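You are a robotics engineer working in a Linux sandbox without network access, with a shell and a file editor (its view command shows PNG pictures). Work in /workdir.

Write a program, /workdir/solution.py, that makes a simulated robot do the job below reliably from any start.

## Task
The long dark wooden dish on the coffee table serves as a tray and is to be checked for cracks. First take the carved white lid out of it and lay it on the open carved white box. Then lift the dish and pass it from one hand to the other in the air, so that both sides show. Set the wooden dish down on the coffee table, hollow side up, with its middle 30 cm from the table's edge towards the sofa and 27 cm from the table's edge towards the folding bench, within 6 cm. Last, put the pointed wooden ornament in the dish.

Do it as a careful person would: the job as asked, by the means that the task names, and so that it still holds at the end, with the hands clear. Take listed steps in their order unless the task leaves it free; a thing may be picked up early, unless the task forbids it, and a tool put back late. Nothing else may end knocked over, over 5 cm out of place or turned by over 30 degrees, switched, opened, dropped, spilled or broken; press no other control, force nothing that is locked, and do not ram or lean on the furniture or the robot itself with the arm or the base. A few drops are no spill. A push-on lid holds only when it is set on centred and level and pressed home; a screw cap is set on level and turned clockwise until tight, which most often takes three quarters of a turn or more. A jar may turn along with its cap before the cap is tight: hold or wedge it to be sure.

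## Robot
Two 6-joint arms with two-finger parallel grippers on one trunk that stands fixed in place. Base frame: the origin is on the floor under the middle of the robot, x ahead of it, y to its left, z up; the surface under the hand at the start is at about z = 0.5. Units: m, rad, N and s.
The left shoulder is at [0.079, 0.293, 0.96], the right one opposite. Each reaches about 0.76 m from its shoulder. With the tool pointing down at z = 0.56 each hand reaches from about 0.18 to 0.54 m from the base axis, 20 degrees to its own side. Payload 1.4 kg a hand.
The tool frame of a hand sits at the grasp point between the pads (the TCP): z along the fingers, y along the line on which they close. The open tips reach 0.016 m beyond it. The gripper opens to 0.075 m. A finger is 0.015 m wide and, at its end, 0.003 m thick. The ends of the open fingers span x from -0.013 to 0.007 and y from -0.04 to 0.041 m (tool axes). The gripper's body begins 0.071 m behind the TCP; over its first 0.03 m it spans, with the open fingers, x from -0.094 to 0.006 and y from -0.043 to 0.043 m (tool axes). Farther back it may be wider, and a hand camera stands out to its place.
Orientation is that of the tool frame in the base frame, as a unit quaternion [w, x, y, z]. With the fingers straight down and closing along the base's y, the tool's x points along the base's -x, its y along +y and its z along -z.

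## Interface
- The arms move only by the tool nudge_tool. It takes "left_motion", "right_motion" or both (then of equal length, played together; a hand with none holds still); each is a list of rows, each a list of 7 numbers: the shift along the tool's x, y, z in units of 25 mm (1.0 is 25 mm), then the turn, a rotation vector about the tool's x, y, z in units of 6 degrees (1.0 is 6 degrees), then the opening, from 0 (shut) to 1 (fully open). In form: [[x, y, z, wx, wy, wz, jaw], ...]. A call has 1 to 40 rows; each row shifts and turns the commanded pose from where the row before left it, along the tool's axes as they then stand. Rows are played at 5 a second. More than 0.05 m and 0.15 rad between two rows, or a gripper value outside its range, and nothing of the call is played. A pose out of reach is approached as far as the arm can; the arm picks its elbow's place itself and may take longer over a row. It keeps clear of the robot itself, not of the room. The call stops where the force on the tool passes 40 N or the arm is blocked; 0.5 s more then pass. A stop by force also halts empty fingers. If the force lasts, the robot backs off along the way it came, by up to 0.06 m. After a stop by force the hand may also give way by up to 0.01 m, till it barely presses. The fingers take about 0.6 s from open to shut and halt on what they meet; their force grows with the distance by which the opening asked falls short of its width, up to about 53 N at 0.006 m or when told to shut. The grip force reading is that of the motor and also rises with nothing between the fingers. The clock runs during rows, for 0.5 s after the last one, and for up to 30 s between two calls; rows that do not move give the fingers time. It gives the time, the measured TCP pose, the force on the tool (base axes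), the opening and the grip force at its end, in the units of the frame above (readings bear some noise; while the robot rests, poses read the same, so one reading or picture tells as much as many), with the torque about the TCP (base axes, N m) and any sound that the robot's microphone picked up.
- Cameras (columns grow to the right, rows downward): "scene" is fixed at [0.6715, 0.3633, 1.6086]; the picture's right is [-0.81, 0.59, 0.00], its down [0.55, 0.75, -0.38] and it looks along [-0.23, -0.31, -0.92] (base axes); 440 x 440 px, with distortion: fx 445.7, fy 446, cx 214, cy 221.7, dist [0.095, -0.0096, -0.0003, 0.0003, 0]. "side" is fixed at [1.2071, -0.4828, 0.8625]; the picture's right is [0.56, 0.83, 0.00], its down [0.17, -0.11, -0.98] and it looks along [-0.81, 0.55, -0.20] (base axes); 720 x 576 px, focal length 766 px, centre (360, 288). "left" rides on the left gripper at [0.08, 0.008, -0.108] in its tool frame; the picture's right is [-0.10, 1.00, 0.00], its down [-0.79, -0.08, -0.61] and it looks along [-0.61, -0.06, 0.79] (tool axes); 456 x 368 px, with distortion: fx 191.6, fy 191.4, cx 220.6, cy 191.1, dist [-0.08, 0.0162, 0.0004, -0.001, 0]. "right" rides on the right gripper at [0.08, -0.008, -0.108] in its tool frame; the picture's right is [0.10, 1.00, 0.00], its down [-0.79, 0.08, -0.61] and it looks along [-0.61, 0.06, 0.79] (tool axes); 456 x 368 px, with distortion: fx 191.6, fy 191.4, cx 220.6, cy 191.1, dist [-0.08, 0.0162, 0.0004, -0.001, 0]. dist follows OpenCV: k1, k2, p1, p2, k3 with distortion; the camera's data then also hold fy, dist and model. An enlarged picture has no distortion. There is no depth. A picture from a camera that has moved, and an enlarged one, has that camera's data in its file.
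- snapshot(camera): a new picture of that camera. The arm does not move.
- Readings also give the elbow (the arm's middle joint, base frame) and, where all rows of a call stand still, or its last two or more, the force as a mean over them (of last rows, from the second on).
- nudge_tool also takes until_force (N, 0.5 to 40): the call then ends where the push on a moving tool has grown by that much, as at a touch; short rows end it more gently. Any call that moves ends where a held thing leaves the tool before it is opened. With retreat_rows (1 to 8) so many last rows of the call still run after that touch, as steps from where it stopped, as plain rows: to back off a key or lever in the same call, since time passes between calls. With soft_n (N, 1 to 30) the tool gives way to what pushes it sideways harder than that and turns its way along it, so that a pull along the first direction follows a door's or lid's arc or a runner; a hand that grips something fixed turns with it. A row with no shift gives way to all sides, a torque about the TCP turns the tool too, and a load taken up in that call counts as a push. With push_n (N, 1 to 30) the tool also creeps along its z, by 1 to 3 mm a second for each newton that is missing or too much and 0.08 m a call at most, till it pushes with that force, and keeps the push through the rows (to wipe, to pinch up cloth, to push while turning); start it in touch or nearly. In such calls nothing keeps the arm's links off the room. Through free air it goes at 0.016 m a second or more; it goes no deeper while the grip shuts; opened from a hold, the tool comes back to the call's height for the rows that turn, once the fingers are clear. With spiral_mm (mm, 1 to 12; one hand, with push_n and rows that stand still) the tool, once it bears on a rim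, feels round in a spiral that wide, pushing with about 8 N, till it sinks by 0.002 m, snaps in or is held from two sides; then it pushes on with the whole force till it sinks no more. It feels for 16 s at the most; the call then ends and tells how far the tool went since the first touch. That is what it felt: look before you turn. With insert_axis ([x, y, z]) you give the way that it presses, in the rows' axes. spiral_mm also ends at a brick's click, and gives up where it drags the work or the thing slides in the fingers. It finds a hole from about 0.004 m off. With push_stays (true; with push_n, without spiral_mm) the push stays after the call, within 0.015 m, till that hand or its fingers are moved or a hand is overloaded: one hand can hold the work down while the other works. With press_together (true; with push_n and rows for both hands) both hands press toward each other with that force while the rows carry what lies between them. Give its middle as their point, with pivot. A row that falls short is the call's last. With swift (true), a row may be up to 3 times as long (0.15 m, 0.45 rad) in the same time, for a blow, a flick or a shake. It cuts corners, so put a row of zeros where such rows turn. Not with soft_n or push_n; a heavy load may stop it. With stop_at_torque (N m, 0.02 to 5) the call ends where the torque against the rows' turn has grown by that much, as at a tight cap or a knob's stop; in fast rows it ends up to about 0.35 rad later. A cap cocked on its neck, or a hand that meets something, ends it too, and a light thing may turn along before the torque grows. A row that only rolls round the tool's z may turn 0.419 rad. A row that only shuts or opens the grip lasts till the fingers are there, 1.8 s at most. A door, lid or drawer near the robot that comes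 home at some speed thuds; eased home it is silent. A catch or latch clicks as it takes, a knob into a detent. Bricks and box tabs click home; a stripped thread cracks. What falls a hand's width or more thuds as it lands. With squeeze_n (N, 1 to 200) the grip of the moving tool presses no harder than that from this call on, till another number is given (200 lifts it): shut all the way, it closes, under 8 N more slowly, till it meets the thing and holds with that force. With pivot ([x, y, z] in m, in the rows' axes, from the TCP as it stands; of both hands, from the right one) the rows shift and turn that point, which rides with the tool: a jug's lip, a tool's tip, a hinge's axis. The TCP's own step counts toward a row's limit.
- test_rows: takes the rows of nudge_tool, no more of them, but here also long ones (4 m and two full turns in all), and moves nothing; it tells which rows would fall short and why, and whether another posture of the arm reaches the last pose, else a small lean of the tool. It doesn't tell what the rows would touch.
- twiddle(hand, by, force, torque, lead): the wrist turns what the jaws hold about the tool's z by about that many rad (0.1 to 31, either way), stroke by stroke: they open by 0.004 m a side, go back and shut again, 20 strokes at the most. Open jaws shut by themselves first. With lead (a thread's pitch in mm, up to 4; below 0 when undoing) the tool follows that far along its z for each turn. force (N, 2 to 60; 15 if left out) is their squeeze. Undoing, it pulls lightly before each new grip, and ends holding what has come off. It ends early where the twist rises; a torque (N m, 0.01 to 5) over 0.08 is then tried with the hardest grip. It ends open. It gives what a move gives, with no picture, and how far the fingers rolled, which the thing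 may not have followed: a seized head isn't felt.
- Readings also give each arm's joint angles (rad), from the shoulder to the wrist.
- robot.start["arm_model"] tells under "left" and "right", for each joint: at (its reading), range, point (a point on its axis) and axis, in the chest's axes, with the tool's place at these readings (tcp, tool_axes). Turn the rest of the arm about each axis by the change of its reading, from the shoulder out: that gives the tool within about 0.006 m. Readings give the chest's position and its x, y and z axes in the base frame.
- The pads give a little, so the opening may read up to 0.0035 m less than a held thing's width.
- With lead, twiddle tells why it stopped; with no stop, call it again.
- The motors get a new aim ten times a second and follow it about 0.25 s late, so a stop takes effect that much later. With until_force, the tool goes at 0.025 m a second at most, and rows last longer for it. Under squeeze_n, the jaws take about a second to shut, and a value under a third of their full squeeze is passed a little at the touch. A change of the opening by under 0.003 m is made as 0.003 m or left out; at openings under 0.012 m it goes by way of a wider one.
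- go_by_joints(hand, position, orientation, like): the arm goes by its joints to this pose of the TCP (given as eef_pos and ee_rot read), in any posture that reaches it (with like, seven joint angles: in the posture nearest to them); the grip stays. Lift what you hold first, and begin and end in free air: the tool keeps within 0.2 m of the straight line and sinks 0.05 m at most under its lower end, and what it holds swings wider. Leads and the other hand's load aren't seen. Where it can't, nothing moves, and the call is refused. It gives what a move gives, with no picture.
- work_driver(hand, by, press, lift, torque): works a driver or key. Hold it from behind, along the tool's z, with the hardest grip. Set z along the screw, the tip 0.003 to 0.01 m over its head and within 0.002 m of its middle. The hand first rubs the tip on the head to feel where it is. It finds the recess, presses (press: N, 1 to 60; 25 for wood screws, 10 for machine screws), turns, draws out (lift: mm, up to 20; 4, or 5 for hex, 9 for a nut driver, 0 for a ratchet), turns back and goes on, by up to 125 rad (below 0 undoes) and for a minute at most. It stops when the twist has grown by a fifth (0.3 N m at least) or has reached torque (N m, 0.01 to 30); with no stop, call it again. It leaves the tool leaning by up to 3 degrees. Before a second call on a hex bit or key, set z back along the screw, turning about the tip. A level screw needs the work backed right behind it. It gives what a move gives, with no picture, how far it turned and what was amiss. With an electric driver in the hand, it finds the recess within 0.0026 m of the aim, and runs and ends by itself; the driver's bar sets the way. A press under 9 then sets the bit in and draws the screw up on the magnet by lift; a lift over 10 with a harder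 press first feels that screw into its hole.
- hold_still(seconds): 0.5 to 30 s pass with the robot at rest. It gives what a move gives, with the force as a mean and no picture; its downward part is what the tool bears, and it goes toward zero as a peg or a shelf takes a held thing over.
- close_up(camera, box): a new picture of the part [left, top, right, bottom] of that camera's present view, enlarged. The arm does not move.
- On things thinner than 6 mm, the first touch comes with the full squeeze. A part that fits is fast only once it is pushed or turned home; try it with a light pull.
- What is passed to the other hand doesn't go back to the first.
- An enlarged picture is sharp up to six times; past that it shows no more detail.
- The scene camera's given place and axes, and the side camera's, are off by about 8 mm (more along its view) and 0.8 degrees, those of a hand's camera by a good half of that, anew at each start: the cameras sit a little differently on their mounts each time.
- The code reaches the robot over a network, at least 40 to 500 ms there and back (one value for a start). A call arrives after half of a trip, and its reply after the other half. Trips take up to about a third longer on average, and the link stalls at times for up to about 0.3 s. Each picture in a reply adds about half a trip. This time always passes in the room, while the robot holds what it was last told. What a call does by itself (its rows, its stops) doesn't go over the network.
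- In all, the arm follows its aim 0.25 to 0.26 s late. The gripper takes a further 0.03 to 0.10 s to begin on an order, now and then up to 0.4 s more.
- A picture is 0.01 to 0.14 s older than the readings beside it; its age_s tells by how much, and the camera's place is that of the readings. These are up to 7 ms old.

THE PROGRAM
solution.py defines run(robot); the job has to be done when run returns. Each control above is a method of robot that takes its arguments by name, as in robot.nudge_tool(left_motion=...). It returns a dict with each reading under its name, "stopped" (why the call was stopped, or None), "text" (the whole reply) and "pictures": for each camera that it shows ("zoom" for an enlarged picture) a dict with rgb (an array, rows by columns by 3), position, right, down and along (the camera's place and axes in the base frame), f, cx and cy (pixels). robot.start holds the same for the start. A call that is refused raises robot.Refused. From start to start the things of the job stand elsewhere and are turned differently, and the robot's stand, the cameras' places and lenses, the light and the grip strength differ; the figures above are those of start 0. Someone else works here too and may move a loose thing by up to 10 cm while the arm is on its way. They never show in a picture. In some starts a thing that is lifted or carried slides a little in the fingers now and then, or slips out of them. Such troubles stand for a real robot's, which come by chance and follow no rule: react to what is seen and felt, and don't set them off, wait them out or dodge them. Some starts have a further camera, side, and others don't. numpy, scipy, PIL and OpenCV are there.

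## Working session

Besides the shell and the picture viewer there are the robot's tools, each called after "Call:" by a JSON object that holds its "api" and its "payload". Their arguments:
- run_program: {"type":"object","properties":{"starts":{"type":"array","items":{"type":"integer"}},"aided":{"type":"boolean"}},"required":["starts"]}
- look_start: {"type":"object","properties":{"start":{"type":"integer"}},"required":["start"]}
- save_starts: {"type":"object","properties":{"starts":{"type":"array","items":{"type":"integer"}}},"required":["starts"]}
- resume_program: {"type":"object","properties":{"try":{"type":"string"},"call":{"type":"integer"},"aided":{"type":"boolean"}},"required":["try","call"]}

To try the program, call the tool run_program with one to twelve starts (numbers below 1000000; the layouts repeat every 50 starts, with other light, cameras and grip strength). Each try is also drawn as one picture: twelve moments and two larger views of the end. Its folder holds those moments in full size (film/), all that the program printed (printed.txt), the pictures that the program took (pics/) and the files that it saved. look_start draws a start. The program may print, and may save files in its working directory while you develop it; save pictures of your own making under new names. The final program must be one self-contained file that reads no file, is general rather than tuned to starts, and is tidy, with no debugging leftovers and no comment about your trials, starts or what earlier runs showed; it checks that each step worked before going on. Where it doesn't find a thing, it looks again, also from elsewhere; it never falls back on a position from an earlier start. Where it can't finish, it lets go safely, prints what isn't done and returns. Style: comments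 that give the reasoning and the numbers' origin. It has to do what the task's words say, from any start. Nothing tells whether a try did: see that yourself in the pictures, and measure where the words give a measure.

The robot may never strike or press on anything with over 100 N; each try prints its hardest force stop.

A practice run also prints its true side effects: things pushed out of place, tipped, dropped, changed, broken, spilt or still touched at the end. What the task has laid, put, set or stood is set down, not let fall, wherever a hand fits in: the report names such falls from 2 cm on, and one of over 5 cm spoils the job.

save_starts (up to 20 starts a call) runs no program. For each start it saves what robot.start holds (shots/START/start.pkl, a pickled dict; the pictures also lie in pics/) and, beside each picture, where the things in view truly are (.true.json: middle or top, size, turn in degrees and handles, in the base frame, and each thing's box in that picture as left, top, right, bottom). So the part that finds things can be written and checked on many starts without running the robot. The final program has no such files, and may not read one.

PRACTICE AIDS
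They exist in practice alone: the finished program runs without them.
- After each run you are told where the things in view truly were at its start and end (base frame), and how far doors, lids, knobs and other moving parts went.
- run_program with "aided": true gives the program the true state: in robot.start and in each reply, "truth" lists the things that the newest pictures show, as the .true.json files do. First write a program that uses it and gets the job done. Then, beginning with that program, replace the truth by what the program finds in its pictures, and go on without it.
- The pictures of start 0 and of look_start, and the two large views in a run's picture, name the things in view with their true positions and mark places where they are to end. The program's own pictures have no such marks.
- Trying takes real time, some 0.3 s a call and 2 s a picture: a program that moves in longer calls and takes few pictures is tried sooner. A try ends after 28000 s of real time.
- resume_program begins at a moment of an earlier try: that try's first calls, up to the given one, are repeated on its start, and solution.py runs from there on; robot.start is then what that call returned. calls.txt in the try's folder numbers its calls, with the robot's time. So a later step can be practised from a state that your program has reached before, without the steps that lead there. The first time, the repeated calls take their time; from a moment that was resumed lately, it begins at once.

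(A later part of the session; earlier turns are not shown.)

```bash
cd /workdir && cat src/p1_geometry.py src/p2_shapes.py
```

```text
from functools import lru_cache
from itertools import product

import cv2
import numpy as np
from scipy.ndimage import gaussian_filter1d, map_coordinates
from scipy.spatial import cKDTree
from scipy.spatial.transform import Rotation

# --------------------------------------------------------------------------------------
# Geometry. Poses are 4 x 4 matrices; lengths in m, angles in degrees unless said.
# --------------------------------------------------------------------------------------

X, Y, Z = np.eye(3)
DOWN = np.diag([-1.0, 1.0, -1.0])  # fingers straight down, closing along the base's y


def unit(v):
    v = np.asarray(v, float)
    return v / np.maximum(np.linalg.norm(v, axis=-1, keepdims=True), 1e-12)


def from_rotvec(v):
    return cv2.Rodrigues(np.asarray(v, float))[0]


def to_rotvec(R):
    return Rotation.from_matrix(R).as_rotvec()


def turn(axis, degrees):
    return from_rotvec(unit(axis) * np.radians(degrees))


def pose(p=(0, 0, 0), R=None):
    T = np.eye(4)
    T[:3, 3] = p
    if R is not None:
        T[:3, :3] = R
    return T


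def inv(T):
    return pose(-T[:3, :3].T @ T[:3, 3], T[:3, :3].T)


def apply(T, points):
    return np.asarray(points, float) @ T[:3, :3].T + T[:3, 3]


def shifted(T, by):
    return pose(by) @ T


def about(point, R):
    """The motion that turns by R about a point."""
    return pose(point - R @ point, R)


def between(A, B, share):
    """The pose a share of the way from A to B, going straight and turning evenly."""
    swing = to_rotvec(A[:3, :3].T @ B[:3, :3])
    return pose(A[:3, 3] + share * (B[:3, 3] - A[:3, 3]), A[:3, :3] @ from_rotvec(share * swing))


def apart(A, B):
    """Distance and angle between two poses."""
    angle = np.linalg.norm(to_rotvec(A[:3, :3].T @ B[:3, :3]))
    return np.linalg.norm(A[:3, 3] - B[:3, 3]), np.degrees(angle)


def axes_from(z, y):
    """The rotation with this z axis whose y axis is nearest to the given one."""
    z = unit(z)
    x = unit(np.cross(y, z))
    return np.column_stack([x, np.cross(z, x), z])


def heading(T):
    return np.degrees(np.arctan2(T[1, 0], T[0, 0]))


def lean(T):
    """Angle between a pose's z axis and the vertical."""
    return np.degrees(np.arccos(np.clip(T[2, 2], -1, 1)))


def on_table(x, y, z, yaw=0.0):
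    return pose((x, y, z), turn(Z, yaw))


# --------------------------------------------------------------------------------------
# Shapes. All dimensions were measured in enlarged pictures from several sides. Each
# shape's frame has its origin in the middle of its foot, z up and x along its length.
# --------------------------------------------------------------------------------------

def whiteness(rgb):
    """The carved stone is the only thing on the table that gives back much blue."""
    return np.log(rgb[..., 2] + 12)


def greyness(rgb):
    """Grey fingers against brown carpet or wood, however they are lit."""
    return np.log((rgb[..., 2] + 10) / (rgb[..., 0] + 10))


def darkness(rgb):
    """The dish lacks the brown of table and carpet; a white gleam on it hardly counts."""
    return -np.log(np.maximum(rgb[..., 0] - 0.7 * rgb[..., 2], 0) + 10)


def hue_and_paleness(rgb):
    """Worked out in linear light, where a white gleam adds to all colours alike and so
    leaves the hue as it is. The table's hue is about 0.07, the ornament's 0.14."""
    red, green, blue = np.moveaxis((cv2.GaussianBlur(rgb, (0, 0), 0.8) / 255) ** 2.2, -1, 0)
    hue = (green - 0.17 * red - 0.83 * blue) / (np.maximum(red - blue, 0) + 0.25 * red + 0.004)
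    return np.clip(hue, 0, 0.3), np.minimum(blue / (red + 0.002), 0.6)


def woodiness(rgb):
    """The table top is a redder and deeper brown than the carpet."""
    hue, paleness = hue_and_paleness(rgb)
    return -hue - 0.5 * paleness


def yellowness(rgb):
    """The ornament's wood is yellower than the table and deeper in colour than the carpet."""
    hue, paleness = hue_and_paleness(rgb)
    return hue - 0.5 * np.clip(paleness - 0.13, 0, 0.3)


class Shape:
    """A mesh with points along its edges. `feature` is a picture quantity that is higher on
    the thing than around it, typically by `step`."""

    def __init__(self, lofts, spacing, feature=None, step=0.0):
        self.feature, self.step, self.spacing = feature, step, spacing
        self.corners, self.faces, self._edges = np.zeros((0, 3)), [], []
        for rings in lofts:
            self._add_loft(np.asarray(rings, float))
        self.middle = (self.corners.min(axis=0) + self.corners.max(axis=0)) / 2
        self.radius = np.linalg.norm(self.corners - self.middle, axis=1).max()
        self._spread_points()

    def _add_loft(self, rings):
        """A closed body through rings with equally many corners."""
        index = len(self.corners) + np.arange(rings[..., 0].size).reshape(rings.shape[:2])
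        self.corners = np.vstack([self.corners, rings.reshape(-1, 3)])
        faces = [index[0, ::-1], index[-1]]
        for a, b in zip(index, index[1:]):
            faces += list(np.column_stack([a, np.roll(a, -1), np.roll(b, -1), b]))
        self.faces += faces
        beside = {}
        for face in faces:
            ring = self.corners[face]
            normal = unit(np.cross(ring, np.roll(ring, -1, axis=0)).sum(axis=0))
            for ends in zip(face, np.roll(face, -1)):
                beside.setdefault(tuple(sorted(ends)), []).append(normal)
        self._edges += [(*self.corners[list(ends)], *normals, np.zeros(3))
                        for ends, normals in beside.items()]

    def marked(self, polygons):
        """Add lines on an upward face that are darker on their left: openings, if anticlockwise."""
        for ring in polygons:
            self._edges += [(a, b, Z, Z, unit(np.cross(Z, b - a)))
                            for a, b in zip(ring, np.roll(ring, -1, axis=0))]
        self._spread_points()
        return self

    def _spread_points(self):
        rows = []
        for a, b, *rest in self._edges:
            n = max(1, round(np.linalg.norm(b - a) / self.spacing))
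            rows += [(a + (b - a) * (k + 0.5) / n, unit(b - a), *rest) for k in range(n)]
        self.points, self.tangents, self.face_a, self.face_b, self.falls = np.swapaxes(rows, 0, 1)


def rectangle(half_x, half_y, z, x=0.0):
    return np.array([(x + a * half_x, b * half_y, z) for a, b in ((1, 1), (-1, 1), (-1, -1), (1, -1))])


def block(half_x, half_y, low, high, x=0.0):
    return [rectangle(half_x, half_y, low, x), rectangle(half_x, half_y, high, x)]


def diamonds(near, widest, far, half, first):
    one = np.array([(near, 0, 0), (widest, -half, 0), (far, 0, 0), (widest, half, 0)])
    return [apply(on_table(0, 0, LID_HIGH, first + 45 * k), one) for k in range(8)]


LID_HALF, LID_HIGH = 0.034, 0.007  # the plate; a shallow plug under it is not modelled
LID_IN_DISH = 0.033  # height of the plate's underside over the table
LID = Shape([block(LID_HALF, LID_HALF, 0, LID_HIGH)], 0.004, whiteness, 0.35).marked(
    diamonds(0.0045, 0.013, 0.021, 0.0038, 0) + diamonds(0.0205, 0.026, 0.031, 0.0038, 22.5))

BOX_HALF, BOX_HIGH = 0.0335, 0.025
BOX_FOOT = 0.029  # it stands on a stack of coasters this high
# Its 4 mm rim catches the light, so it is brighter than the walls on either side.
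BOX = Shape([block(BOX_HALF, BOX_HALF, 0, BOX_HIGH)], 0.004, whiteness, 0.3).marked(
    [rectangle(0.0295, 0.0295, BOX_HIGH), rectangle(BOX_HALF, BOX_HALF, BOX_HIGH)[::-1]])

DISH_HALF, DISH_WALL, DISH_HOLLOW = 0.2165, 0.005, 0.012


def dish_half_width(x):
    return 0.062 - 0.035 * np.abs(x / DISH_HALF) ** 2.5


def dish_surface(x, y):
    """Height of the hollow side: the rim rises to both ends, each section is a parabola."""
    rim = 0.0364 + 0.057 * np.abs(x / DISH_HALF) ** 1.77
    return rim - DISH_HOLLOW * (1 - (y / dish_half_width(x)) ** 2)


def dish_section(x):
    y = dish_half_width(x) * np.linspace(-1, 1, 7)
    top = np.column_stack([np.full(7, x), y, dish_surface(x, y)])
    return np.vstack([top, top[::-1] * (1, 0.98, 1) - DISH_WALL * Z])


DISH = Shape([[dish_section(x) for x in np.linspace(-DISH_HALF, DISH_HALF, 25)]]
             + [block(0.006, 0.037, 0, 0.022, x) for x in (-0.05, 0.05)], 0.008, darkness, 0.4)

ORNAMENT_HALF = 0.015  # half its thickness, along y
ORNAMENT_PROFILE = [(-0.036, 0), (0.029, 0), (0.0325, 0.0385), (0.0357, 0.0626), (0.036, 0.0865),
                    (0.0256, 0.1135), (0.012, 0.133), (0.0024, 0.142), (-0.0058, 0.1335),
                    (-0.0086, 0.115), (-0.015, 0.104), (-0.026, 0.0895), (-0.0252, 0.0616),
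                    (-0.0272, 0.0376)]
ORNAMENT = Shape([[[(x, y, z) for x, z in ORNAMENT_PROFILE]
                   for y in (-ORNAMENT_HALF, ORNAMENT_HALF)]], 0.004, yellowness, 0.035)


def oval(half_x, half_y, z, n):
    return [(half_x * np.cos(a), half_y * np.sin(a), z) for a in np.arange(n) * 2 * np.pi / n]


CANDLE_RADIUS, CANDLE_HIGH = 0.05, 0.143
CANDLE = Shape([[oval(r, r, z, 20) for r, z in ((0.045, 0.005), (0.047, 0.075), (0.04, 0.14))]],
               0.008, whiteness, 0.4)

TABLE_Z = 0.5
TABLE_HALF = (0.30, 0.47)  # an ellipse, its long axis across the robot's front
TABLE = Shape([[oval(*TABLE_HALF, z, 90) for z in (-0.018, -0.01)]], 0.02, woodiness, 0.05)

JAW = 0.075  # the full opening
# A finger's sections in the tool's frame: z, back and front x, then inner and outer y
# counted from the pad. It is a triangular plate with a rib on its outside.
FINGER = np.array([
    (0.016, -0.0012, 0.006, 0.0, 0.0025),
    (0.010, -0.0083, 0.006, 0.0, 0.0033),
    (0.000, -0.0166, 0.006, 0.0, 0.0053),
    (-0.012, -0.0262, 0.006, 0.0005, 0.0074),
    (-0.030, -0.0413, 0.006, 0.0012, 0.0155),
    (-0.050, -0.058, 0.006, 0.002, 0.025)])


def finger_lofts(gap, sections=FINGER):
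    return [[[(x, side * (gap / 2 + y), z) for x, y in
              ((back, inner), (front, inner), (front, outer), (back, inner + 0.001))]
             for z, back, front, inner, outer in sections] for side in (-1, 1)]


def gripper_shape(gap):
    """All of a hand that its own camera sees."""
    return Shape(finger_lofts(gap) + [block(0.052, gap / 2 + 0.032, -0.1, -0.048, -0.044)], 1.0)


@lru_cache(maxsize=None)
def hand_points(gap):
    """Points over a hand: fingers, their bases, the body, its barrel, and the camera."""
    barrel = [np.add(oval(0.03, 0.03, z, 8), (-0.044, 0, 0)) for z in (-0.195, -0.08)]
    shape = Shape(finger_lofts(gap) + [block(0.05, gap / 2 + 0.032, -0.06, -0.046, -0.041),
                                       block(0.05, 0.043, -0.101, -0.06, -0.044), barrel,
                                       block(0.012, 0.021, -0.128, -0.105, 0.084)], 0.03)
    return np.vstack([shape.corners, shape.points])
```

```bash
cd /workdir && cat src/p3_vision.py
```

```text
# --------------------------------------------------------------------------------------
# Vision: the known shapes are matched to the edges in a picture.
# --------------------------------------------------------------------------------------

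class View:
    """A picture without distortion, with its camera's pose."""

    def __init__(self, rgb, camera, K, valid=None):
        self.rgb, self.camera, self.K = rgb, camera, K
        self.valid = np.ones(rgb.shape[:2], np.uint8) if valid is None else valid
        self.eye = camera[:3, 3]
        self._features = {}

    @staticmethod
    def of(picture):
        axes = np.column_stack([picture["right"], picture["down"], picture["along"]])
        camera = pose(picture["position"], Rotation.from_matrix(axes).as_matrix())
        K = np.array([[picture["f"], 0, picture["cx"]],
                      [0, picture.get("fy", picture["f"]), picture["cy"]], [0, 0, 1]])
        rgb, valid = np.asarray(picture["rgb"], np.uint8), None
        if picture.get("dist") is not None:
            dist = np.asarray(picture["dist"], float)
            valid = cv2.undistort(np.full(rgb.shape[:2], 255, np.uint8), K, dist) // 255
            rgb = cv2.undistort(rgb, K, dist)
        return View(rgb.astype(np.float32), camera, K, valid)

    def placed(self, camera):
        return View(self.rgb, camera, self.K, self.valid)

    def depth(self, points):
        return (np.asarray(points) - self.eye) @ self.camera[:3, 2]

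    def project(self, points):
        v = (np.asarray(points) - self.eye) @ self.camera[:3, :3] @ self.K.T
        return v[..., :2] / np.maximum(v[..., 2:], 1e-3)

    def ray(self, uv):
        return unit(self.camera[:3, :3] @ np.linalg.solve(self.K, [uv[0], uv[1], 1.0]))

    def at_height(self, uv, z):
        ray = self.ray(uv)
        return self.eye + ray * (z - self.eye[2]) / ray[2]

    def feature(self, kind):
        if kind not in self._features:
            self._features[kind] = kind(self.rgb).astype(np.float32)
        return self._features[kind]

    def cover(self, shape, T):
        """The pixels that a shape at pose T covers."""
        mask = np.zeros(self.valid.shape, np.uint8)
        corners = apply(T, shape.corners)
        ahead = self.depth(corners) > 0.01
        uv = np.round(np.clip(self.project(corners), -4000, 4000) * 16).astype(np.int32)
        for face in shape.faces:
            if ahead[face].all():
                cv2.fillPoly(mask, [uv[face]], 1, shift=4)
        return mask

    def hide(self, shape, T, margin=3):
        """Leave out what lies behind a shape, and a margin of so many pixels."""
        grown = cv2.dilate(self.cover(shape, T), np.ones((2 * margin + 1,) * 2, np.uint8))
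        self.valid = self.valid * (1 - grown)

    def aimed(self, point, half, pixel, axes=None):
        """The same view through a camera turned to these axes, `pixel` metres a pixel at
        `point`. Looking straight down, a level thing looks alike wherever it stands."""
        if axes is None:
            axes = axes_from(point - self.eye, self.camera[:3, 1])
        v = (point - self.eye) @ axes
        f, n = v[2] / pixel, int(half / pixel)
        K = np.array([[f, 0, n - f * v[0] / v[2]], [0, f, n - f * v[1] / v[2]], [0, 0, 1]])
        H = self.K @ self.camera[:3, :3].T @ axes @ np.linalg.inv(K)
        shrink = pixel * self.K[0, 0] / max(self.depth(point), 0.05)
        rgb = cv2.GaussianBlur(self.rgb, (0, 0), 0.4 * shrink) if shrink > 1.3 else self.rgb
        size, flags = (2 * n + 1,) * 2, cv2.INTER_LINEAR | cv2.WARP_INVERSE_MAP
        valid = cv2.warpPerspective(self.valid * 255, H, size, flags=flags) // 255
        rows, cols = np.indices(size)
        valid *= H[2, 0] * cols + H[2, 1] * rows + H[2, 2] > 0
        rgb = cv2.warpPerspective(rgb, H, size, flags=flags, borderMode=cv2.BORDER_REPLICATE)
        return View(rgb, pose(self.eye, axes), K, valid)


def frame_on(view, point, half):
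    """The box of pixels, shaped like the picture, that shows `half` m round a point."""
    size = np.array(view.valid.shape[::-1])
    share = np.clip(2 * half * view.K[0, 0] / max(view.depth(point), 0.05) / size.min(), 1 / 6, 1)
    corner = np.clip(view.project(point) - share * size / 2, 0, size * (1 - share))
    return [int(v) for v in (*corner, *(corner + share * size))]


def sample(image, uv):
    return map_coordinates(image, [uv[..., 1], uv[..., 0]], order=0, cval=0)


def outline(view, shape, T):
    """The shape's edge points that show in a view: their places in the shape's frame,
    their pixels, and the picture's direction in which the shape's feature falls."""
    to_eye = unit(apply(inv(T), view.eye) - shape.points)
    a, b = np.sum(to_eye * shape.face_a, axis=1), np.sum(to_eye * shape.face_b, axis=1)
    marked = shape.falls.any(axis=1)
    # The contour runs where a face turned to the eye meets one turned away.
    chosen = np.where(marked, a > 0.1, a * b < 0)
    own, marked = shape.points[chosen], marked[chosen]
    points = apply(T, own)
    uv = view.project(points)
    along = unit(view.project(apply(T, own + 1e-4 * shape.tangents[chosen])) - uv)
    normal = np.column_stack([-along[:, 1], along[:, 0]])
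    mask = view.cover(shape, T).astype(float)
    side = sample(mask, uv - 1.8 * normal) - sample(mask, uv + 1.8 * normal)
    falls = view.project(apply(T, own + 1e-4 * shape.falls[chosen])) - uv
    side = np.where(marked, np.sign(np.sum(falls * normal, axis=1)), side)
    keep = (side != 0) & (view.depth(points) > 0.03)
    keep &= (sample(view.valid, uv + 2 * normal) > 0) & (sample(view.valid, uv - 2 * normal) > 0)
    return own[keep], uv[keep], (normal * side[:, None])[keep]


def find_steps(view, shape, uv, normal, span):
    """Along each normal, the offset (px) and height of the feature's best step down."""
    offsets = np.arange(-span - 2, span + 2.1, 0.5)
    along = np.column_stack([normal[:, 1], -normal[:, 0]])
    lines = uv[:, None] + offsets[None, :, None] * normal[:, None]
    image = view.feature(shape.feature)
    profile = np.mean([map_coordinates(image, (lines + a * along[:, None]).transpose(2, 0, 1)[::-1],
                                       order=1, mode="nearest") for a in (-2, -1, 0, 1, 2)], axis=0)
    # 6 turns the slope of a step blurred over about 3 px back into the step's height.
    slope = -6 * gaussian_filter1d(profile, 1.6, axis=1, order=1) * sample(view.valid, lines)
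    liked = np.sqrt(np.maximum(slope, 0)) * np.exp(-0.5 * (offsets / (1.2 * span)) ** 2)
    liked[:, 1:-1] *= (slope[:, 1:-1] >= slope[:, :-2]) & (slope[:, 1:-1] >= slope[:, 2:])
    best = np.argmax(liked[:, 2:-2], axis=1) + 2
    rows = np.arange(len(uv))
    before, peak, after = slope[rows, best - 1], slope[rows, best], slope[rows, best + 1]
    fraction = np.clip(0.5 * (before - after) / np.minimum(before - 2 * peak + after, -1e-9), -1, 1)
    return offsets[best] + 0.5 * fraction, peak * (liked[rows, best] > 0)


class Fit:
    """A fitted pose, the share of the visible edge points that met an edge, and their count."""

    def __init__(self, T, share, count):
        self.T, self.share, self.count = T, share, count


def fit(views, shape, T, spread, pivot=None, spans=(6, 4, 2.5, 2), prior=None):
    """Refine pose T. `spread` is how far it may be off the prior pose (m along, then degrees
    about, the base axes through the pivot); that holds what the picture leaves open."""
    prior = T if prior is None else prior
    pivot = prior[:3, 3] if pivot is None else pivot
    stiffness = 1 / np.r_[spread[:3], np.radians(spread[3:])] ** 2
    share = count = 0
    for span in spans:
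        seen = []
        for view in views:
            points, uv, normal = outline(view, shape, T)
            if len(points):
                offset, height = find_steps(view, shape, uv, normal, span)
                weight = np.clip(height / shape.step - 0.3, 0, 1)
                seen.append((view, points, uv + offset[:, None] * normal, normal, weight))
        count = sum(len(s[1]) for s in seen)
        if count < 8:
            return Fit(T, 0.0, count)
        for _ in range(4):
            errors, slopes, weights = [], [], []
            for view, points, target, normal, weight in seen:
                world = apply(T, points)
                uv = view.project(world)
                moves = [np.broadcast_to(a, world.shape) for a in (X, Y, Z)]
                moves += [np.cross(a, world - pivot) for a in (X, Y, Z)]
                slopes.append(np.column_stack([np.sum((view.project(world + 1e-5 * m) - uv) * normal,
                                                      axis=1) / 1e-5 for m in moves]))
                errors.append(np.sum((target - uv) * normal, axis=1))
                weights.append(weight)
            error, J, weight = np.concatenate(errors), np.vstack(slopes), np.concatenate(weights)
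            share = np.mean(weight * np.exp(-0.5 * (error / 1.3) ** 2))
            # Neighbouring points err alike, so all of them count as 60 readings of 1 px at most.
            weight = weight / (1 + (error / (0.35 * span)) ** 2) * min(1, 60 / count)
            motion = T @ inv(prior)
            strayed = np.r_[apply(motion, pivot) - pivot, to_rotvec(motion[:3, :3])]
            step = np.linalg.solve(J.T @ (J * weight[:, None]) + np.diag(stiffness),
                                   J.T @ (error * weight) - stiffness * strayed)
            T = shifted(about(pivot, from_rotvec(step[3:])) @ T, step[:3])
    return Fit(T, share, count)


def peaks(score, count, radius):
    """The highest places (value, column, row) of a map, at least `radius` px apart."""
    score, found = score.copy(), []
    for _ in range(count):
        _, value, _, place = cv2.minMaxLoc(score)
        found.append((value, *place))
        cv2.circle(score, place, radius, -9.0, -1)
    return found


def sweep(view, shape, poses, reach, spaced=0.005, level=True):
    """Slide each pose's outline over the view by up to `reach` px. Returns scores and poses
    of matches `spaced` m apart: moved level to the match, or else across the view."""
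    image = cv2.GaussianBlur(view.feature(shape.feature), (0, 0), 1.1)
    fall = -np.dstack([cv2.Sobel(image, cv2.CV_32F, 1, 0), cv2.Sobel(image, cv2.CV_32F, 0, 1)]) / 8
    # Only an edge's direction should count, once it is as steep as the shape's usual step.
    fall /= np.linalg.norm(fall, axis=2, keepdims=True) + shape.step / 3
    valid = cv2.erode(view.valid, np.ones((3, 3), np.uint8)).astype(np.float32)
    fall, valid = (cv2.copyMakeBorder(a, *(reach,) * 4, cv2.BORDER_CONSTANT)
                   for a in (fall * valid[..., None], valid))
    whole = View(view.rgb, view.camera, view.K)
    found = []
    for T in poses:
        _, uv, normal = outline(whole, shape, T)
        if len(uv) < 8:
            continue
        uv = np.round(uv).astype(int)
        (left, top), (right, bottom) = uv.min(axis=0), uv.max(axis=0)
        template = np.zeros((bottom - top + 1, right - left + 1, 2), np.float32)
        np.add.at(template, (uv[:, 1] - top, uv[:, 0] - left), normal / len(uv))
        window = np.s_[top:bottom + 2 * reach + 1, left:right + 2 * reach + 1]
        score = cv2.matchTemplate(fall[window], template, cv2.TM_CCORR)
        # A match that is partly hidden is judged by the part that shows, down to a half.
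        shown = cv2.matchTemplate(valid[window], np.linalg.norm(template, axis=2), cv2.TM_CCORR)
        middle = apply(T, shape.middle)
        radius = int(spaced * view.K[0, 0] / view.depth(middle)) + 1
        for value, col, row in peaks(score / np.maximum(shown, 0.5), 3, radius):
            there = view.project(middle) + (col - reach, row - reach)
            if level:
                place = view.at_height(there, middle[2])
            else:
                place = view.eye + view.ray(there) * np.linalg.norm(middle - view.eye)
            found.append((value, shifted(T, place - middle)))
    return found


def distinct(matches, keep, spaced=(0.005, 8)):
    """The poses of the best few matches that differ by so many m or degrees."""
    best = []
    for _, T in sorted(matches, key=lambda match: -match[0]):
        if len(best) < keep and all(np.any(np.greater(apart(T, other), spaced)) for other in best):
            best.append(T)
    return best


def best_fit(view, shape, poses, spread, **options):
    fits = [fit([view], shape, T, spread, **options) for T in poses]
    return max(fits, key=lambda f: f.share, default=Fit(np.eye(4), 0.0, 0))


def spun(T, step, full):
    """T turned about the vertical in steps, up to the angle at which the shape repeats."""
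    return [about(T[:3, 3], turn(Z, a)) @ T for a in np.arange(0, full, step)]


def within_table(table, points, margin=0.0):
    own = apply(inv(table), points)
    return np.hypot(own[..., 0] / (TABLE_HALF[0] + margin), own[..., 1] / (TABLE_HALF[1] + margin)) < 1


# How far a thing that stands on the table may be off its guess in the fixed camera's
# view: anywhere along the table, but level to the camera's own error of 0.8 degrees.
STANDING = (0.03, 0.03, 0.004, 0.8, 0.8, 20)


def find_table(view):
    guess = on_table(0.45, 0.1, TABLE_Z)  # only the middle of a search 0.4 m each way
    plan = view.aimed(guess[:3, 3], 0.9, 0.008, DOWN)
    poses = distinct(sweep(plan, TABLE, [guess @ pose(R=turn(Z, a)) for a in range(-24, 25, 4)], 50), 3)
    return best_fit(view, TABLE, poses, (0.05, 0.05, 0.012, 0.5, 0.5, 10), spans=(8, 5, 3, 2))


def candidates(view, table, shape, T, step, full, pixel, keep=3):
    """Likely places on the table for a shape that lies like T, turned any way. A tall thing
    looks different from place to place, so the top is searched in six tiles."""
    matches, reach = [], 0.18
    for x, y in product((-0.15, 0.15), (-0.31, 0, 0.31)):
        there = shifted(T, np.r_[apply(table, (x, y, 0))[:2] - T[:2, 3], 0])
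        if view.depth(there[:3, 3]) > 0.1 and view.eye[2] > there[2, 3] + 0.15:
            plan = view.aimed(apply(there, shape.middle), reach + 1.5 * shape.radius, pixel, DOWN)
            matches += sweep(plan, shape, spun(there, step, full), int(reach / pixel), 0.05)
    matches = [match for match in matches if within_table(table, match[1][:3, 3], 0.02)]
    return distinct(matches, keep, (0.05, 360))


def yellow_spots(view, table, keep=4):
    """Places over the table that are yellower than their surroundings."""
    middle, pixel = table[:3, 3] + 0.06 * Z, 0.004
    plan = view.aimed(middle, TABLE_HALF[1] + 0.05, pixel, DOWN)
    image = plan.feature(yellowness)
    inside = (plan.cover(TABLE, table) * plan.valid).astype(np.float32)
    usual = np.median(image[inside > 0])
    excess = np.clip(image - usual, 0, 0.08) * inside
    score = cv2.GaussianBlur(excess, (0, 0), 2.5) - cv2.GaussianBlur(excess, (0, 0), 12)
    return [plan.at_height((col, row), middle[2]) for _, col, row in peaks(score, keep, 18)]


def settle_on(view, shape, poses, reach, pixel, spread, keep=4, level=True, **options):
    """Sweep these poses by `reach` m in a coarse view, then fit the best ones."""
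    middle = apply(poses[0], shape.middle)
    coarse = view.aimed(middle, shape.radius * 1.3 + reach, pixel)
    poses = distinct(sweep(coarse, shape, poses, int(reach / pixel), level=level), keep)
    return best_fit(view, shape, poses, spread, **options)
```

```bash
cd /workdir && cat src/p4_linkage.py src/p5_arm.py src/p6_room.py
```

```text
# --------------------------------------------------------------------------------------
# The arms: joint angles for a pose, and the room that a hand takes.
# --------------------------------------------------------------------------------------

class Linkage:
    """An arm turns about the vertical, bends three times in that plane, then swings and
    rolls the hand. That has a closed solution; the lengths come from the robot's model."""

    def __init__(self, model, chest):
        self.used = [k for k, (low, high) in enumerate(model["range"]) if high > low]
        at, self.limits, points, axes = (np.array(model[key], float)[self.used]
                                         for key in ("at", "range", "point", "axis"))
        self.at, self.points, self.axes = at, points + chest, unit(axes)
        self.tool = pose(np.add(model["tcp"], chest),
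                         Rotation.from_matrix(np.transpose(model["tool_axes"])).as_matrix())
        self.base, shoulder, elbow, knuckle, swing, roll = self.points
        wrist = roll + self.axes[5] * ((swing - roll) @ self.axes[5])
        self.wrist = apply(inv(self.tool), wrist)
        self.shoulder = np.linalg.norm((shoulder - self.base)[:2]), shoulder[2]
        self.lengths = np.linalg.norm(np.diff([shoulder, elbow, knuckle, wrist], axis=0), axis=1)
        across = np.cross(Z, unit((wrist - self.base) * (1, 1, 0)))
        z = self.tool[:3, 2]
        self.signs = np.sign(np.sum(self.axes * [Z, across, across, across, np.cross(z, across), z], axis=1))
        self.zero = 0.0
        self.zero = at - self.solve(self.tool)[0]

    def solve(self, T):
        """Joint angles (rad), the places of elbow, last bend and wrist motor, and how
        much further (m) the arm could stretch; below 0 the pose is out of reach."""
        upper, fore, link = self.lengths
        x, y, z = T[:3, :3].T
        wrist = apply(T, self.wrist)
        azimuth = np.arctan2(wrist[1] - self.base[1], wrist[0] - self.base[0])
        out = np.array([np.cos(azimuth), np.sin(azimuth), 0])
        across = np.array([-out[1], out[0], 0])
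        pitch = np.arctan2(z @ out, z[2]) % (2 * np.pi)
        knuckle = wrist - link * (np.sin(pitch) * out + np.cos(pitch) * Z)
        shoulder = np.r_[(self.base + self.shoulder[0] * out)[:2], self.shoulder[1]]
        span = knuckle - shoulder
        reach = np.linalg.norm(span)
        bend = np.arccos(np.clip((reach ** 2 - upper ** 2 - fore ** 2) / (2 * upper * fore), -1, 1))
        lift = (np.arctan2(span @ out, span[2]) % (2 * np.pi)
                - np.arctan2(fore * np.sin(bend), upper + fore * np.cos(bend)))
        elbow = shoulder + upper * (np.sin(lift) * out + np.cos(lift) * Z)
        swing_axis = np.sin(pitch) * Z - np.cos(pitch) * out
        angles = np.array([azimuth, lift, bend, pitch - lift - bend, np.arcsin(np.clip(z @ across, -1, 1)),
                           np.arctan2(swing_axis @ y, -swing_axis @ x)])
        places = np.array([elbow, knuckle, wrist + 0.045 * swing_axis])
        return self.zero + self.signs * angles, places, upper + fore - reach

    def forward(self, angles):
        T = np.eye(4)
        for point, axis, angle in zip(self.points, self.axes, angles - self.at):
            T = T @ about(point, from_rotvec(axis * angle))
        return T @ self.tool

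    def ease(self, T):
        """How far a pose is from the arm's limits, in rad; 0.1 m of stretch count as 1 rad."""
        angles, _, spare = self.solve(T)
        return min(np.min(angles - self.limits[:, 0]), np.min(self.limits[:, 1] - angles), 10 * spare)


class Setback(Exception):
    """A step did not work out. The hands let go safely and the table is looked at anew."""


class Link:
    """The robot, with its newest readings."""

    def __init__(self, robot):
        self.robot, self.readings = robot, robot.start

    def nudge(self, **arguments):
        try:
            self.readings = self.robot.nudge_tool(**arguments)
        except self.robot.Refused as refusal:
            raise Setback(f"a move was refused: {refusal}") from refusal
        return self.readings["stopped"]

    def picture(self, camera, box=None):
        if box is None:
            return View.of(self.robot.snapshot(camera=camera)["pictures"][camera])
        reply = self.robot.close_up(camera=camera, box=box)
        return View.of(reply["pictures"]["zoom"])


# A joint comes to rest this far (rad) short of its aim, whichever way it last went:
# half the dead band seen in the joint readings when a move is reversed.
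FRICTION = np.array([4, 15, 10, 8, 7, 6]) / 1000
BRISK, STEADY, GENTLE = 0.03, 0.018, 0.005  # mean step of a row, m; 1 m goes with 3 rad


class Arm:
    """One arm. `read` is the tool's pose by the motors, `pose` the best belief of where it
    truly is among the things on the table."""

    def __init__(self, link, name):
        self.link, self.name = link, name
        start = link.robot.start
        self.linkage = Linkage(start["arm_model"][name], np.array(start["chest position"]))
        self.aim, self.opening = self.read, 1.0
        self.offset, self.skew = np.zeros(3), np.eye(3)
        self.load = None  # the shape in the fingers and its pose in the tool's frame
        self.lens = View.of(start["pictures"][name])
        self.mount = inv(self.read) @ self.lens.camera

    def reading(self, key):
        return self.link.readings[f"{self.name}_{key}"]

    @property
    def read(self):
        w, x, y, z = self.reading("ee_rot")
        return pose(self.reading("eef_pos"), Rotation.from_quat([x, y, z, w]).as_matrix())

    @property
    def pose(self):
        return shifted(self.read @ pose(R=self.skew), self.offset)

    @property
    def gap(self):
        return self.reading("finger_gap")

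    def as_read(self, T):
        return shifted(T @ pose(R=self.skew.T), -self.offset)

    def is_at(self, T):
        """Take note that the tool is truly at T."""
        read = self.read
        self.offset, self.skew = T[:3, 3] - read[:3, 3], read[:3, :3].T @ T[:3, :3]

    def angles(self, T):
        return self.linkage.solve(self.as_read(T))[0]

    def ease(self, T):
        return self.linkage.ease(self.as_read(T))

    def way(self, A, B, shares, straight):
        """Poses from A to B, in a straight line or with all joints turning evenly."""
        if straight:
            return [between(A, B, share) for share in shares]
        a, b = self.angles(A), self.angles(B)
        return [shifted(self.linkage.forward(a + share * (b - a)) @ pose(R=self.skew), self.offset)
                for share in shares]

    def move(self, goal, step=STEADY, straight=True, boldness=1.0):
        """Go to a pose, easing in and out, with each joint's aim leading by its friction.
        Any trailing beyond the friction comes from a load, and the aim keeps that too."""
        distance, angle = apart(self.pose, goal)
        count = int(np.ceil(max(distance, np.radians(angle) / 3) / step)) + 1
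        shares = np.linspace(0, 1, count + 1)[1:]
        rest = self.angles(self.pose)
        lead = np.clip(self.linkage.solve(self.aim)[0] - rest, -FRICTION, FRICTION)
        aims = [self.linkage.forward(rest + lead)]
        for T in self.way(self.pose, goal, shares ** 2 * (3 - 2 * shares), straight):
            ahead = self.angles(T) - rest
            way = np.sign(ahead) * (np.abs(ahead) > FRICTION / 6)  # less is within its scatter
            lead = np.where(way, way * np.maximum(way * lead, boldness * FRICTION), lead)
            rest = rest + ahead * np.abs(way)
            aims.append(self.linkage.forward(rest + lead))
        self._play(aims)

    def _play(self, aims):
        rows = []
        for A, B in zip(aims, aims[1:]):
            distance, angle = apart(A, B)
            parts = int(max(distance / 0.048, angle / 8.3)) + 1  # a row: 0.05 m, 8.6 degrees
            for k in range(parts):
                change = inv(between(A, B, k / parts)) @ between(A, B, (k + 1) / parts)
                rows.append([*(change[:3, 3] / 0.025).tolist(),
                             *(np.degrees(to_rotvec(change[:3, :3])) / 6).tolist(), self.opening])
        for first in range(0, len(rows), 40):
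            stopped = self.link.nudge(**{f"{self.name}_motion": rows[first:first + 40]})
            if stopped:
                self.aim = self.read
                raise Setback(f"the {self.name} arm was stopped: {stopped}")
        self.aim = aims[-1]

    def settle(self, goal):
        """Go to a pose nearby. The joints stick and slip, so a move lands within about
        2 mm, 1 mm across the fingers; one that lands worse is corrected."""
        self.move(goal, GENTLE, boldness=0.9)
        for _ in range(4):
            miss = np.abs(apply(inv(goal), self.pose[:3, 3]))
            if np.all(miss < (0.002, 0.0012, 0.002)):
                break
            if miss.max() > 0.009:
                raise Setback(f"something holds the {self.name} hand back")
            self.move(goal, GENTLE, boldness=0.6)

    def grip(self, gap):
        self.opening = float(np.clip(gap / JAW, 0, 1))
        self._play([self.aim, self.aim])

    def body(self, T, gap):
        """Points on the hand and arm with the tool at T, and the radius around each."""
        elbow, knuckle, motor = self.linkage.solve(self.as_read(T))[1] + self.offset
        links = np.vstack([np.linspace(elbow, knuckle, 6), motor])
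        hand = apply(T, hand_points(round(gap, 3)))
        return np.vstack([hand, links]), np.r_[np.zeros(len(hand)), np.full(6, 0.045), 0.04]

    def look(self, point=None, half=0.0):
        """A view from the hand without its own fingers, enlarged to `half` m round a point."""
        camera = self.pose @ self.mount
        box = None if point is None else frame_on(View(self.lens.rgb, camera, self.lens.K), point, half)
        view = self.link.picture(self.name, box).placed(camera)
        view.hide(gripper_shape(self.gap), self.pose, int(view.K[0, 0] / 70))
        return view

    def find_camera(self):
        """The camera sits some mm off its stated place. Its view of the open fingers over
        the plain floor tells where it is from them, which is all that a grasp needs."""
        view = View(self.lens.rgb, self.mount, self.lens.K)
        view = self.link.picture(self.name, frame_on(view, np.zeros(3), 0.065)).placed(self.mount)
        view.hide(Shape([block(0.052, 0.1, -0.1, -0.05, -0.044)], 1.0), np.eye(4))
        fingers = Shape(finger_lofts(self.gap), 0.002, greyness, 0.2)
        poses = distinct(sweep(view, fingers, [np.eye(4)], 32, 0.002, level=False), 3, (0.002, 8))
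        found = best_fit(view, fingers, poses, (0.004,) * 3 + (0.45,) * 3,
                         pivot=view.eye, prior=np.eye(4), spans=(8, 6, 4, 3))
        say(self.name, "fingers", six(found.T), f"{found.share:.2f}", found.count)  #DBG
        show(view, fingers, found.T, "fingers")  #DBG
        if found.share > 0.4:
            self.mount = inv(found.T) @ self.mount


# --------------------------------------------------------------------------------------
# What is on the table, as the fixed camera sees it.
# --------------------------------------------------------------------------------------

def outside_block(own, half_x, half_y, high):
    beyond = np.abs(own - (0, 0, high / 2)) - (half_x, half_y, high / 2)
    return np.linalg.norm(np.maximum(beyond, 0), axis=1) + np.minimum(beyond.max(axis=1), 0)


def outside_dish(own):
    x = np.clip(own[:, 0], -DISH_HALF, DISH_HALF)
    y = np.clip(own[:, 1], -dish_half_width(x), dish_half_width(x))
    nearest = np.column_stack([x, y, dish_surface(x, y) - DISH_WALL / 2])
    return np.minimum(np.linalg.norm(own - nearest, axis=1) - DISH_WALL / 2,
                      outside_block(own, 0.056, 0.037, 0.02))


def outside_candle(own):
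    radius = np.interp(own[:, 2], (0.085, 0.105), (CANDLE_RADIUS, 0.041))  # the jar has a neck
    return np.maximum(np.hypot(own[:, 0], own[:, 1]) - radius, own[:, 2] - CANDLE_HIGH)


# How far points, given in a thing's frame, are from it.
OUTSIDE = {
    "candle": outside_candle,
    "box": lambda own: np.minimum(outside_block(own + BOX_FOOT * Z, 0.053, 0.053, 0.047),
                                  outside_block(own, BOX_HALF, BOX_HALF, BOX_HIGH + LID_HIGH)),
    "dish": outside_dish,
    "ornament": lambda own: outside_block(own, 0.036, ORNAMENT_HALF, 0.142),
}


SHAPES = {"lid": LID, "box": BOX, "dish": DISH, "ornament": ORNAMENT}
# The share of its outline that must meet edges in a hand's picture. Much of the dish's
# and the ornament's lies against shadow or wood; a match on clutter gets about half of this.
ENOUGH = {"lid": 0.6, "box": 0.5, "dish": 0.3, "ornament": 0.3}
NAMES = {id(shape): name for name, shape in SHAPES.items()}  #DBG


def levelled(T, z):
    return on_table(T[0, 3], T[1, 3], z, heading(T))


class Room:
    """The poses of the things. They count in the fixed camera's frame, which is up to
    25 mm off the robot's; each arm learns its own offset from what its camera sees."""

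    def __init__(self, link):
        self.link, self.things = link, {}
        self.table = self.whole = None
        self.correction = np.eye(4)

    def clearance(self, points, radii=0.0, skip=()):
        gaps = [OUTSIDE[name](apply(inv(T), points)) for name, T in self.things.items()
                if name in OUTSIDE and name not in skip]
        if "table" not in skip:
            gaps.append(points[:, 2] - TABLE_Z)
        return np.min(np.min(gaps, axis=0) - radii)

    def look(self, point=None, half=0.0):
        view = self.link.picture("scene", None if point is None else frame_on(self.whole, point, half))
        return view.placed(self.correction @ view.camera)

    def find_table(self):
        view = self.look()
        found = find_table(view)
        say("table", six(found.T), f"{found.share:.2f}")  #DBG
        if found.share < 0.3:
            raise Setback("the table is not found")
        # The top is level and its height is known, which corrects the camera's place.
        self.table = levelled(found.T, TABLE_Z)
        self.correction = self.table @ inv(found.T)

    def survey(self):
        if self.table is None:
            self.find_table()
        self.whole, self.things = self.look(), {k: T for k, T in self.things.items() if k == "box"}
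        self._find_candle()
        self._find("dish", DISH, 0.0, 5, 180, 0.005, 0.5)
        if "box" not in self.things:
            self._find("box", BOX, BOX_FOOT, 10, 90, 0.0025, 0.6)
            self._find("lid", LID, LID_IN_DISH, 10, 90, 0.0025, 0.6)
        self._find_ornament()
        say_room(self)  #DBG

    def _find(self, name, shape, height, step, full, pixel, enough):
        """Try the likely places one by one in an enlarged picture."""
        for T in candidates(self.whole, self.table, shape, on_table(0, 0, TABLE_Z + height), step, full, pixel):
            view = self.look(apply(T, shape.middle), shape.radius + 0.04)
            poses = [T] if shape is DISH else spun(T, step, full)
            found = settle_on(view, shape, poses, 0.015, pixel / 2, STANDING)
            say(" ", name, six(found.T), f"{found.share:.2f}")  #DBG
            if found.share > enough:
                self.things[name] = levelled(found.T, TABLE_Z + height)
                return

    def _find_candle(self):
        poses = candidates(self.whole, self.table, CANDLE, on_table(0, 0, TABLE_Z), 90, 90, 0.004, 4)
        found = best_fit(self.whole, CANDLE, poses, STANDING, spans=(3, 2, 2))
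        say("  candle", six(found.T), f"{found.share:.2f}")  #DBG
        self.things["candle"] = levelled(found.T, TABLE_Z)

    def _find_ornament(self):
        for spot in yellow_spots(self.whole, self.table):
            if np.linalg.norm((spot - self.things["candle"][:3, 3])[:2]) < 0.07:
                continue
            view = self.look(spot, 0.13)
            poses = spun(on_table(*spot[:2], TABLE_Z), 10, 360)
            found = settle_on(view, ORNAMENT, poses, 0.07, 0.0015, STANDING, keep=8)
            say("  ornament", six(found.T), f"{found.share:.2f}")  #DBG
            if found.share > 0.4:
                self.things["ornament"] = levelled(found.T, TABLE_Z)
                return
```

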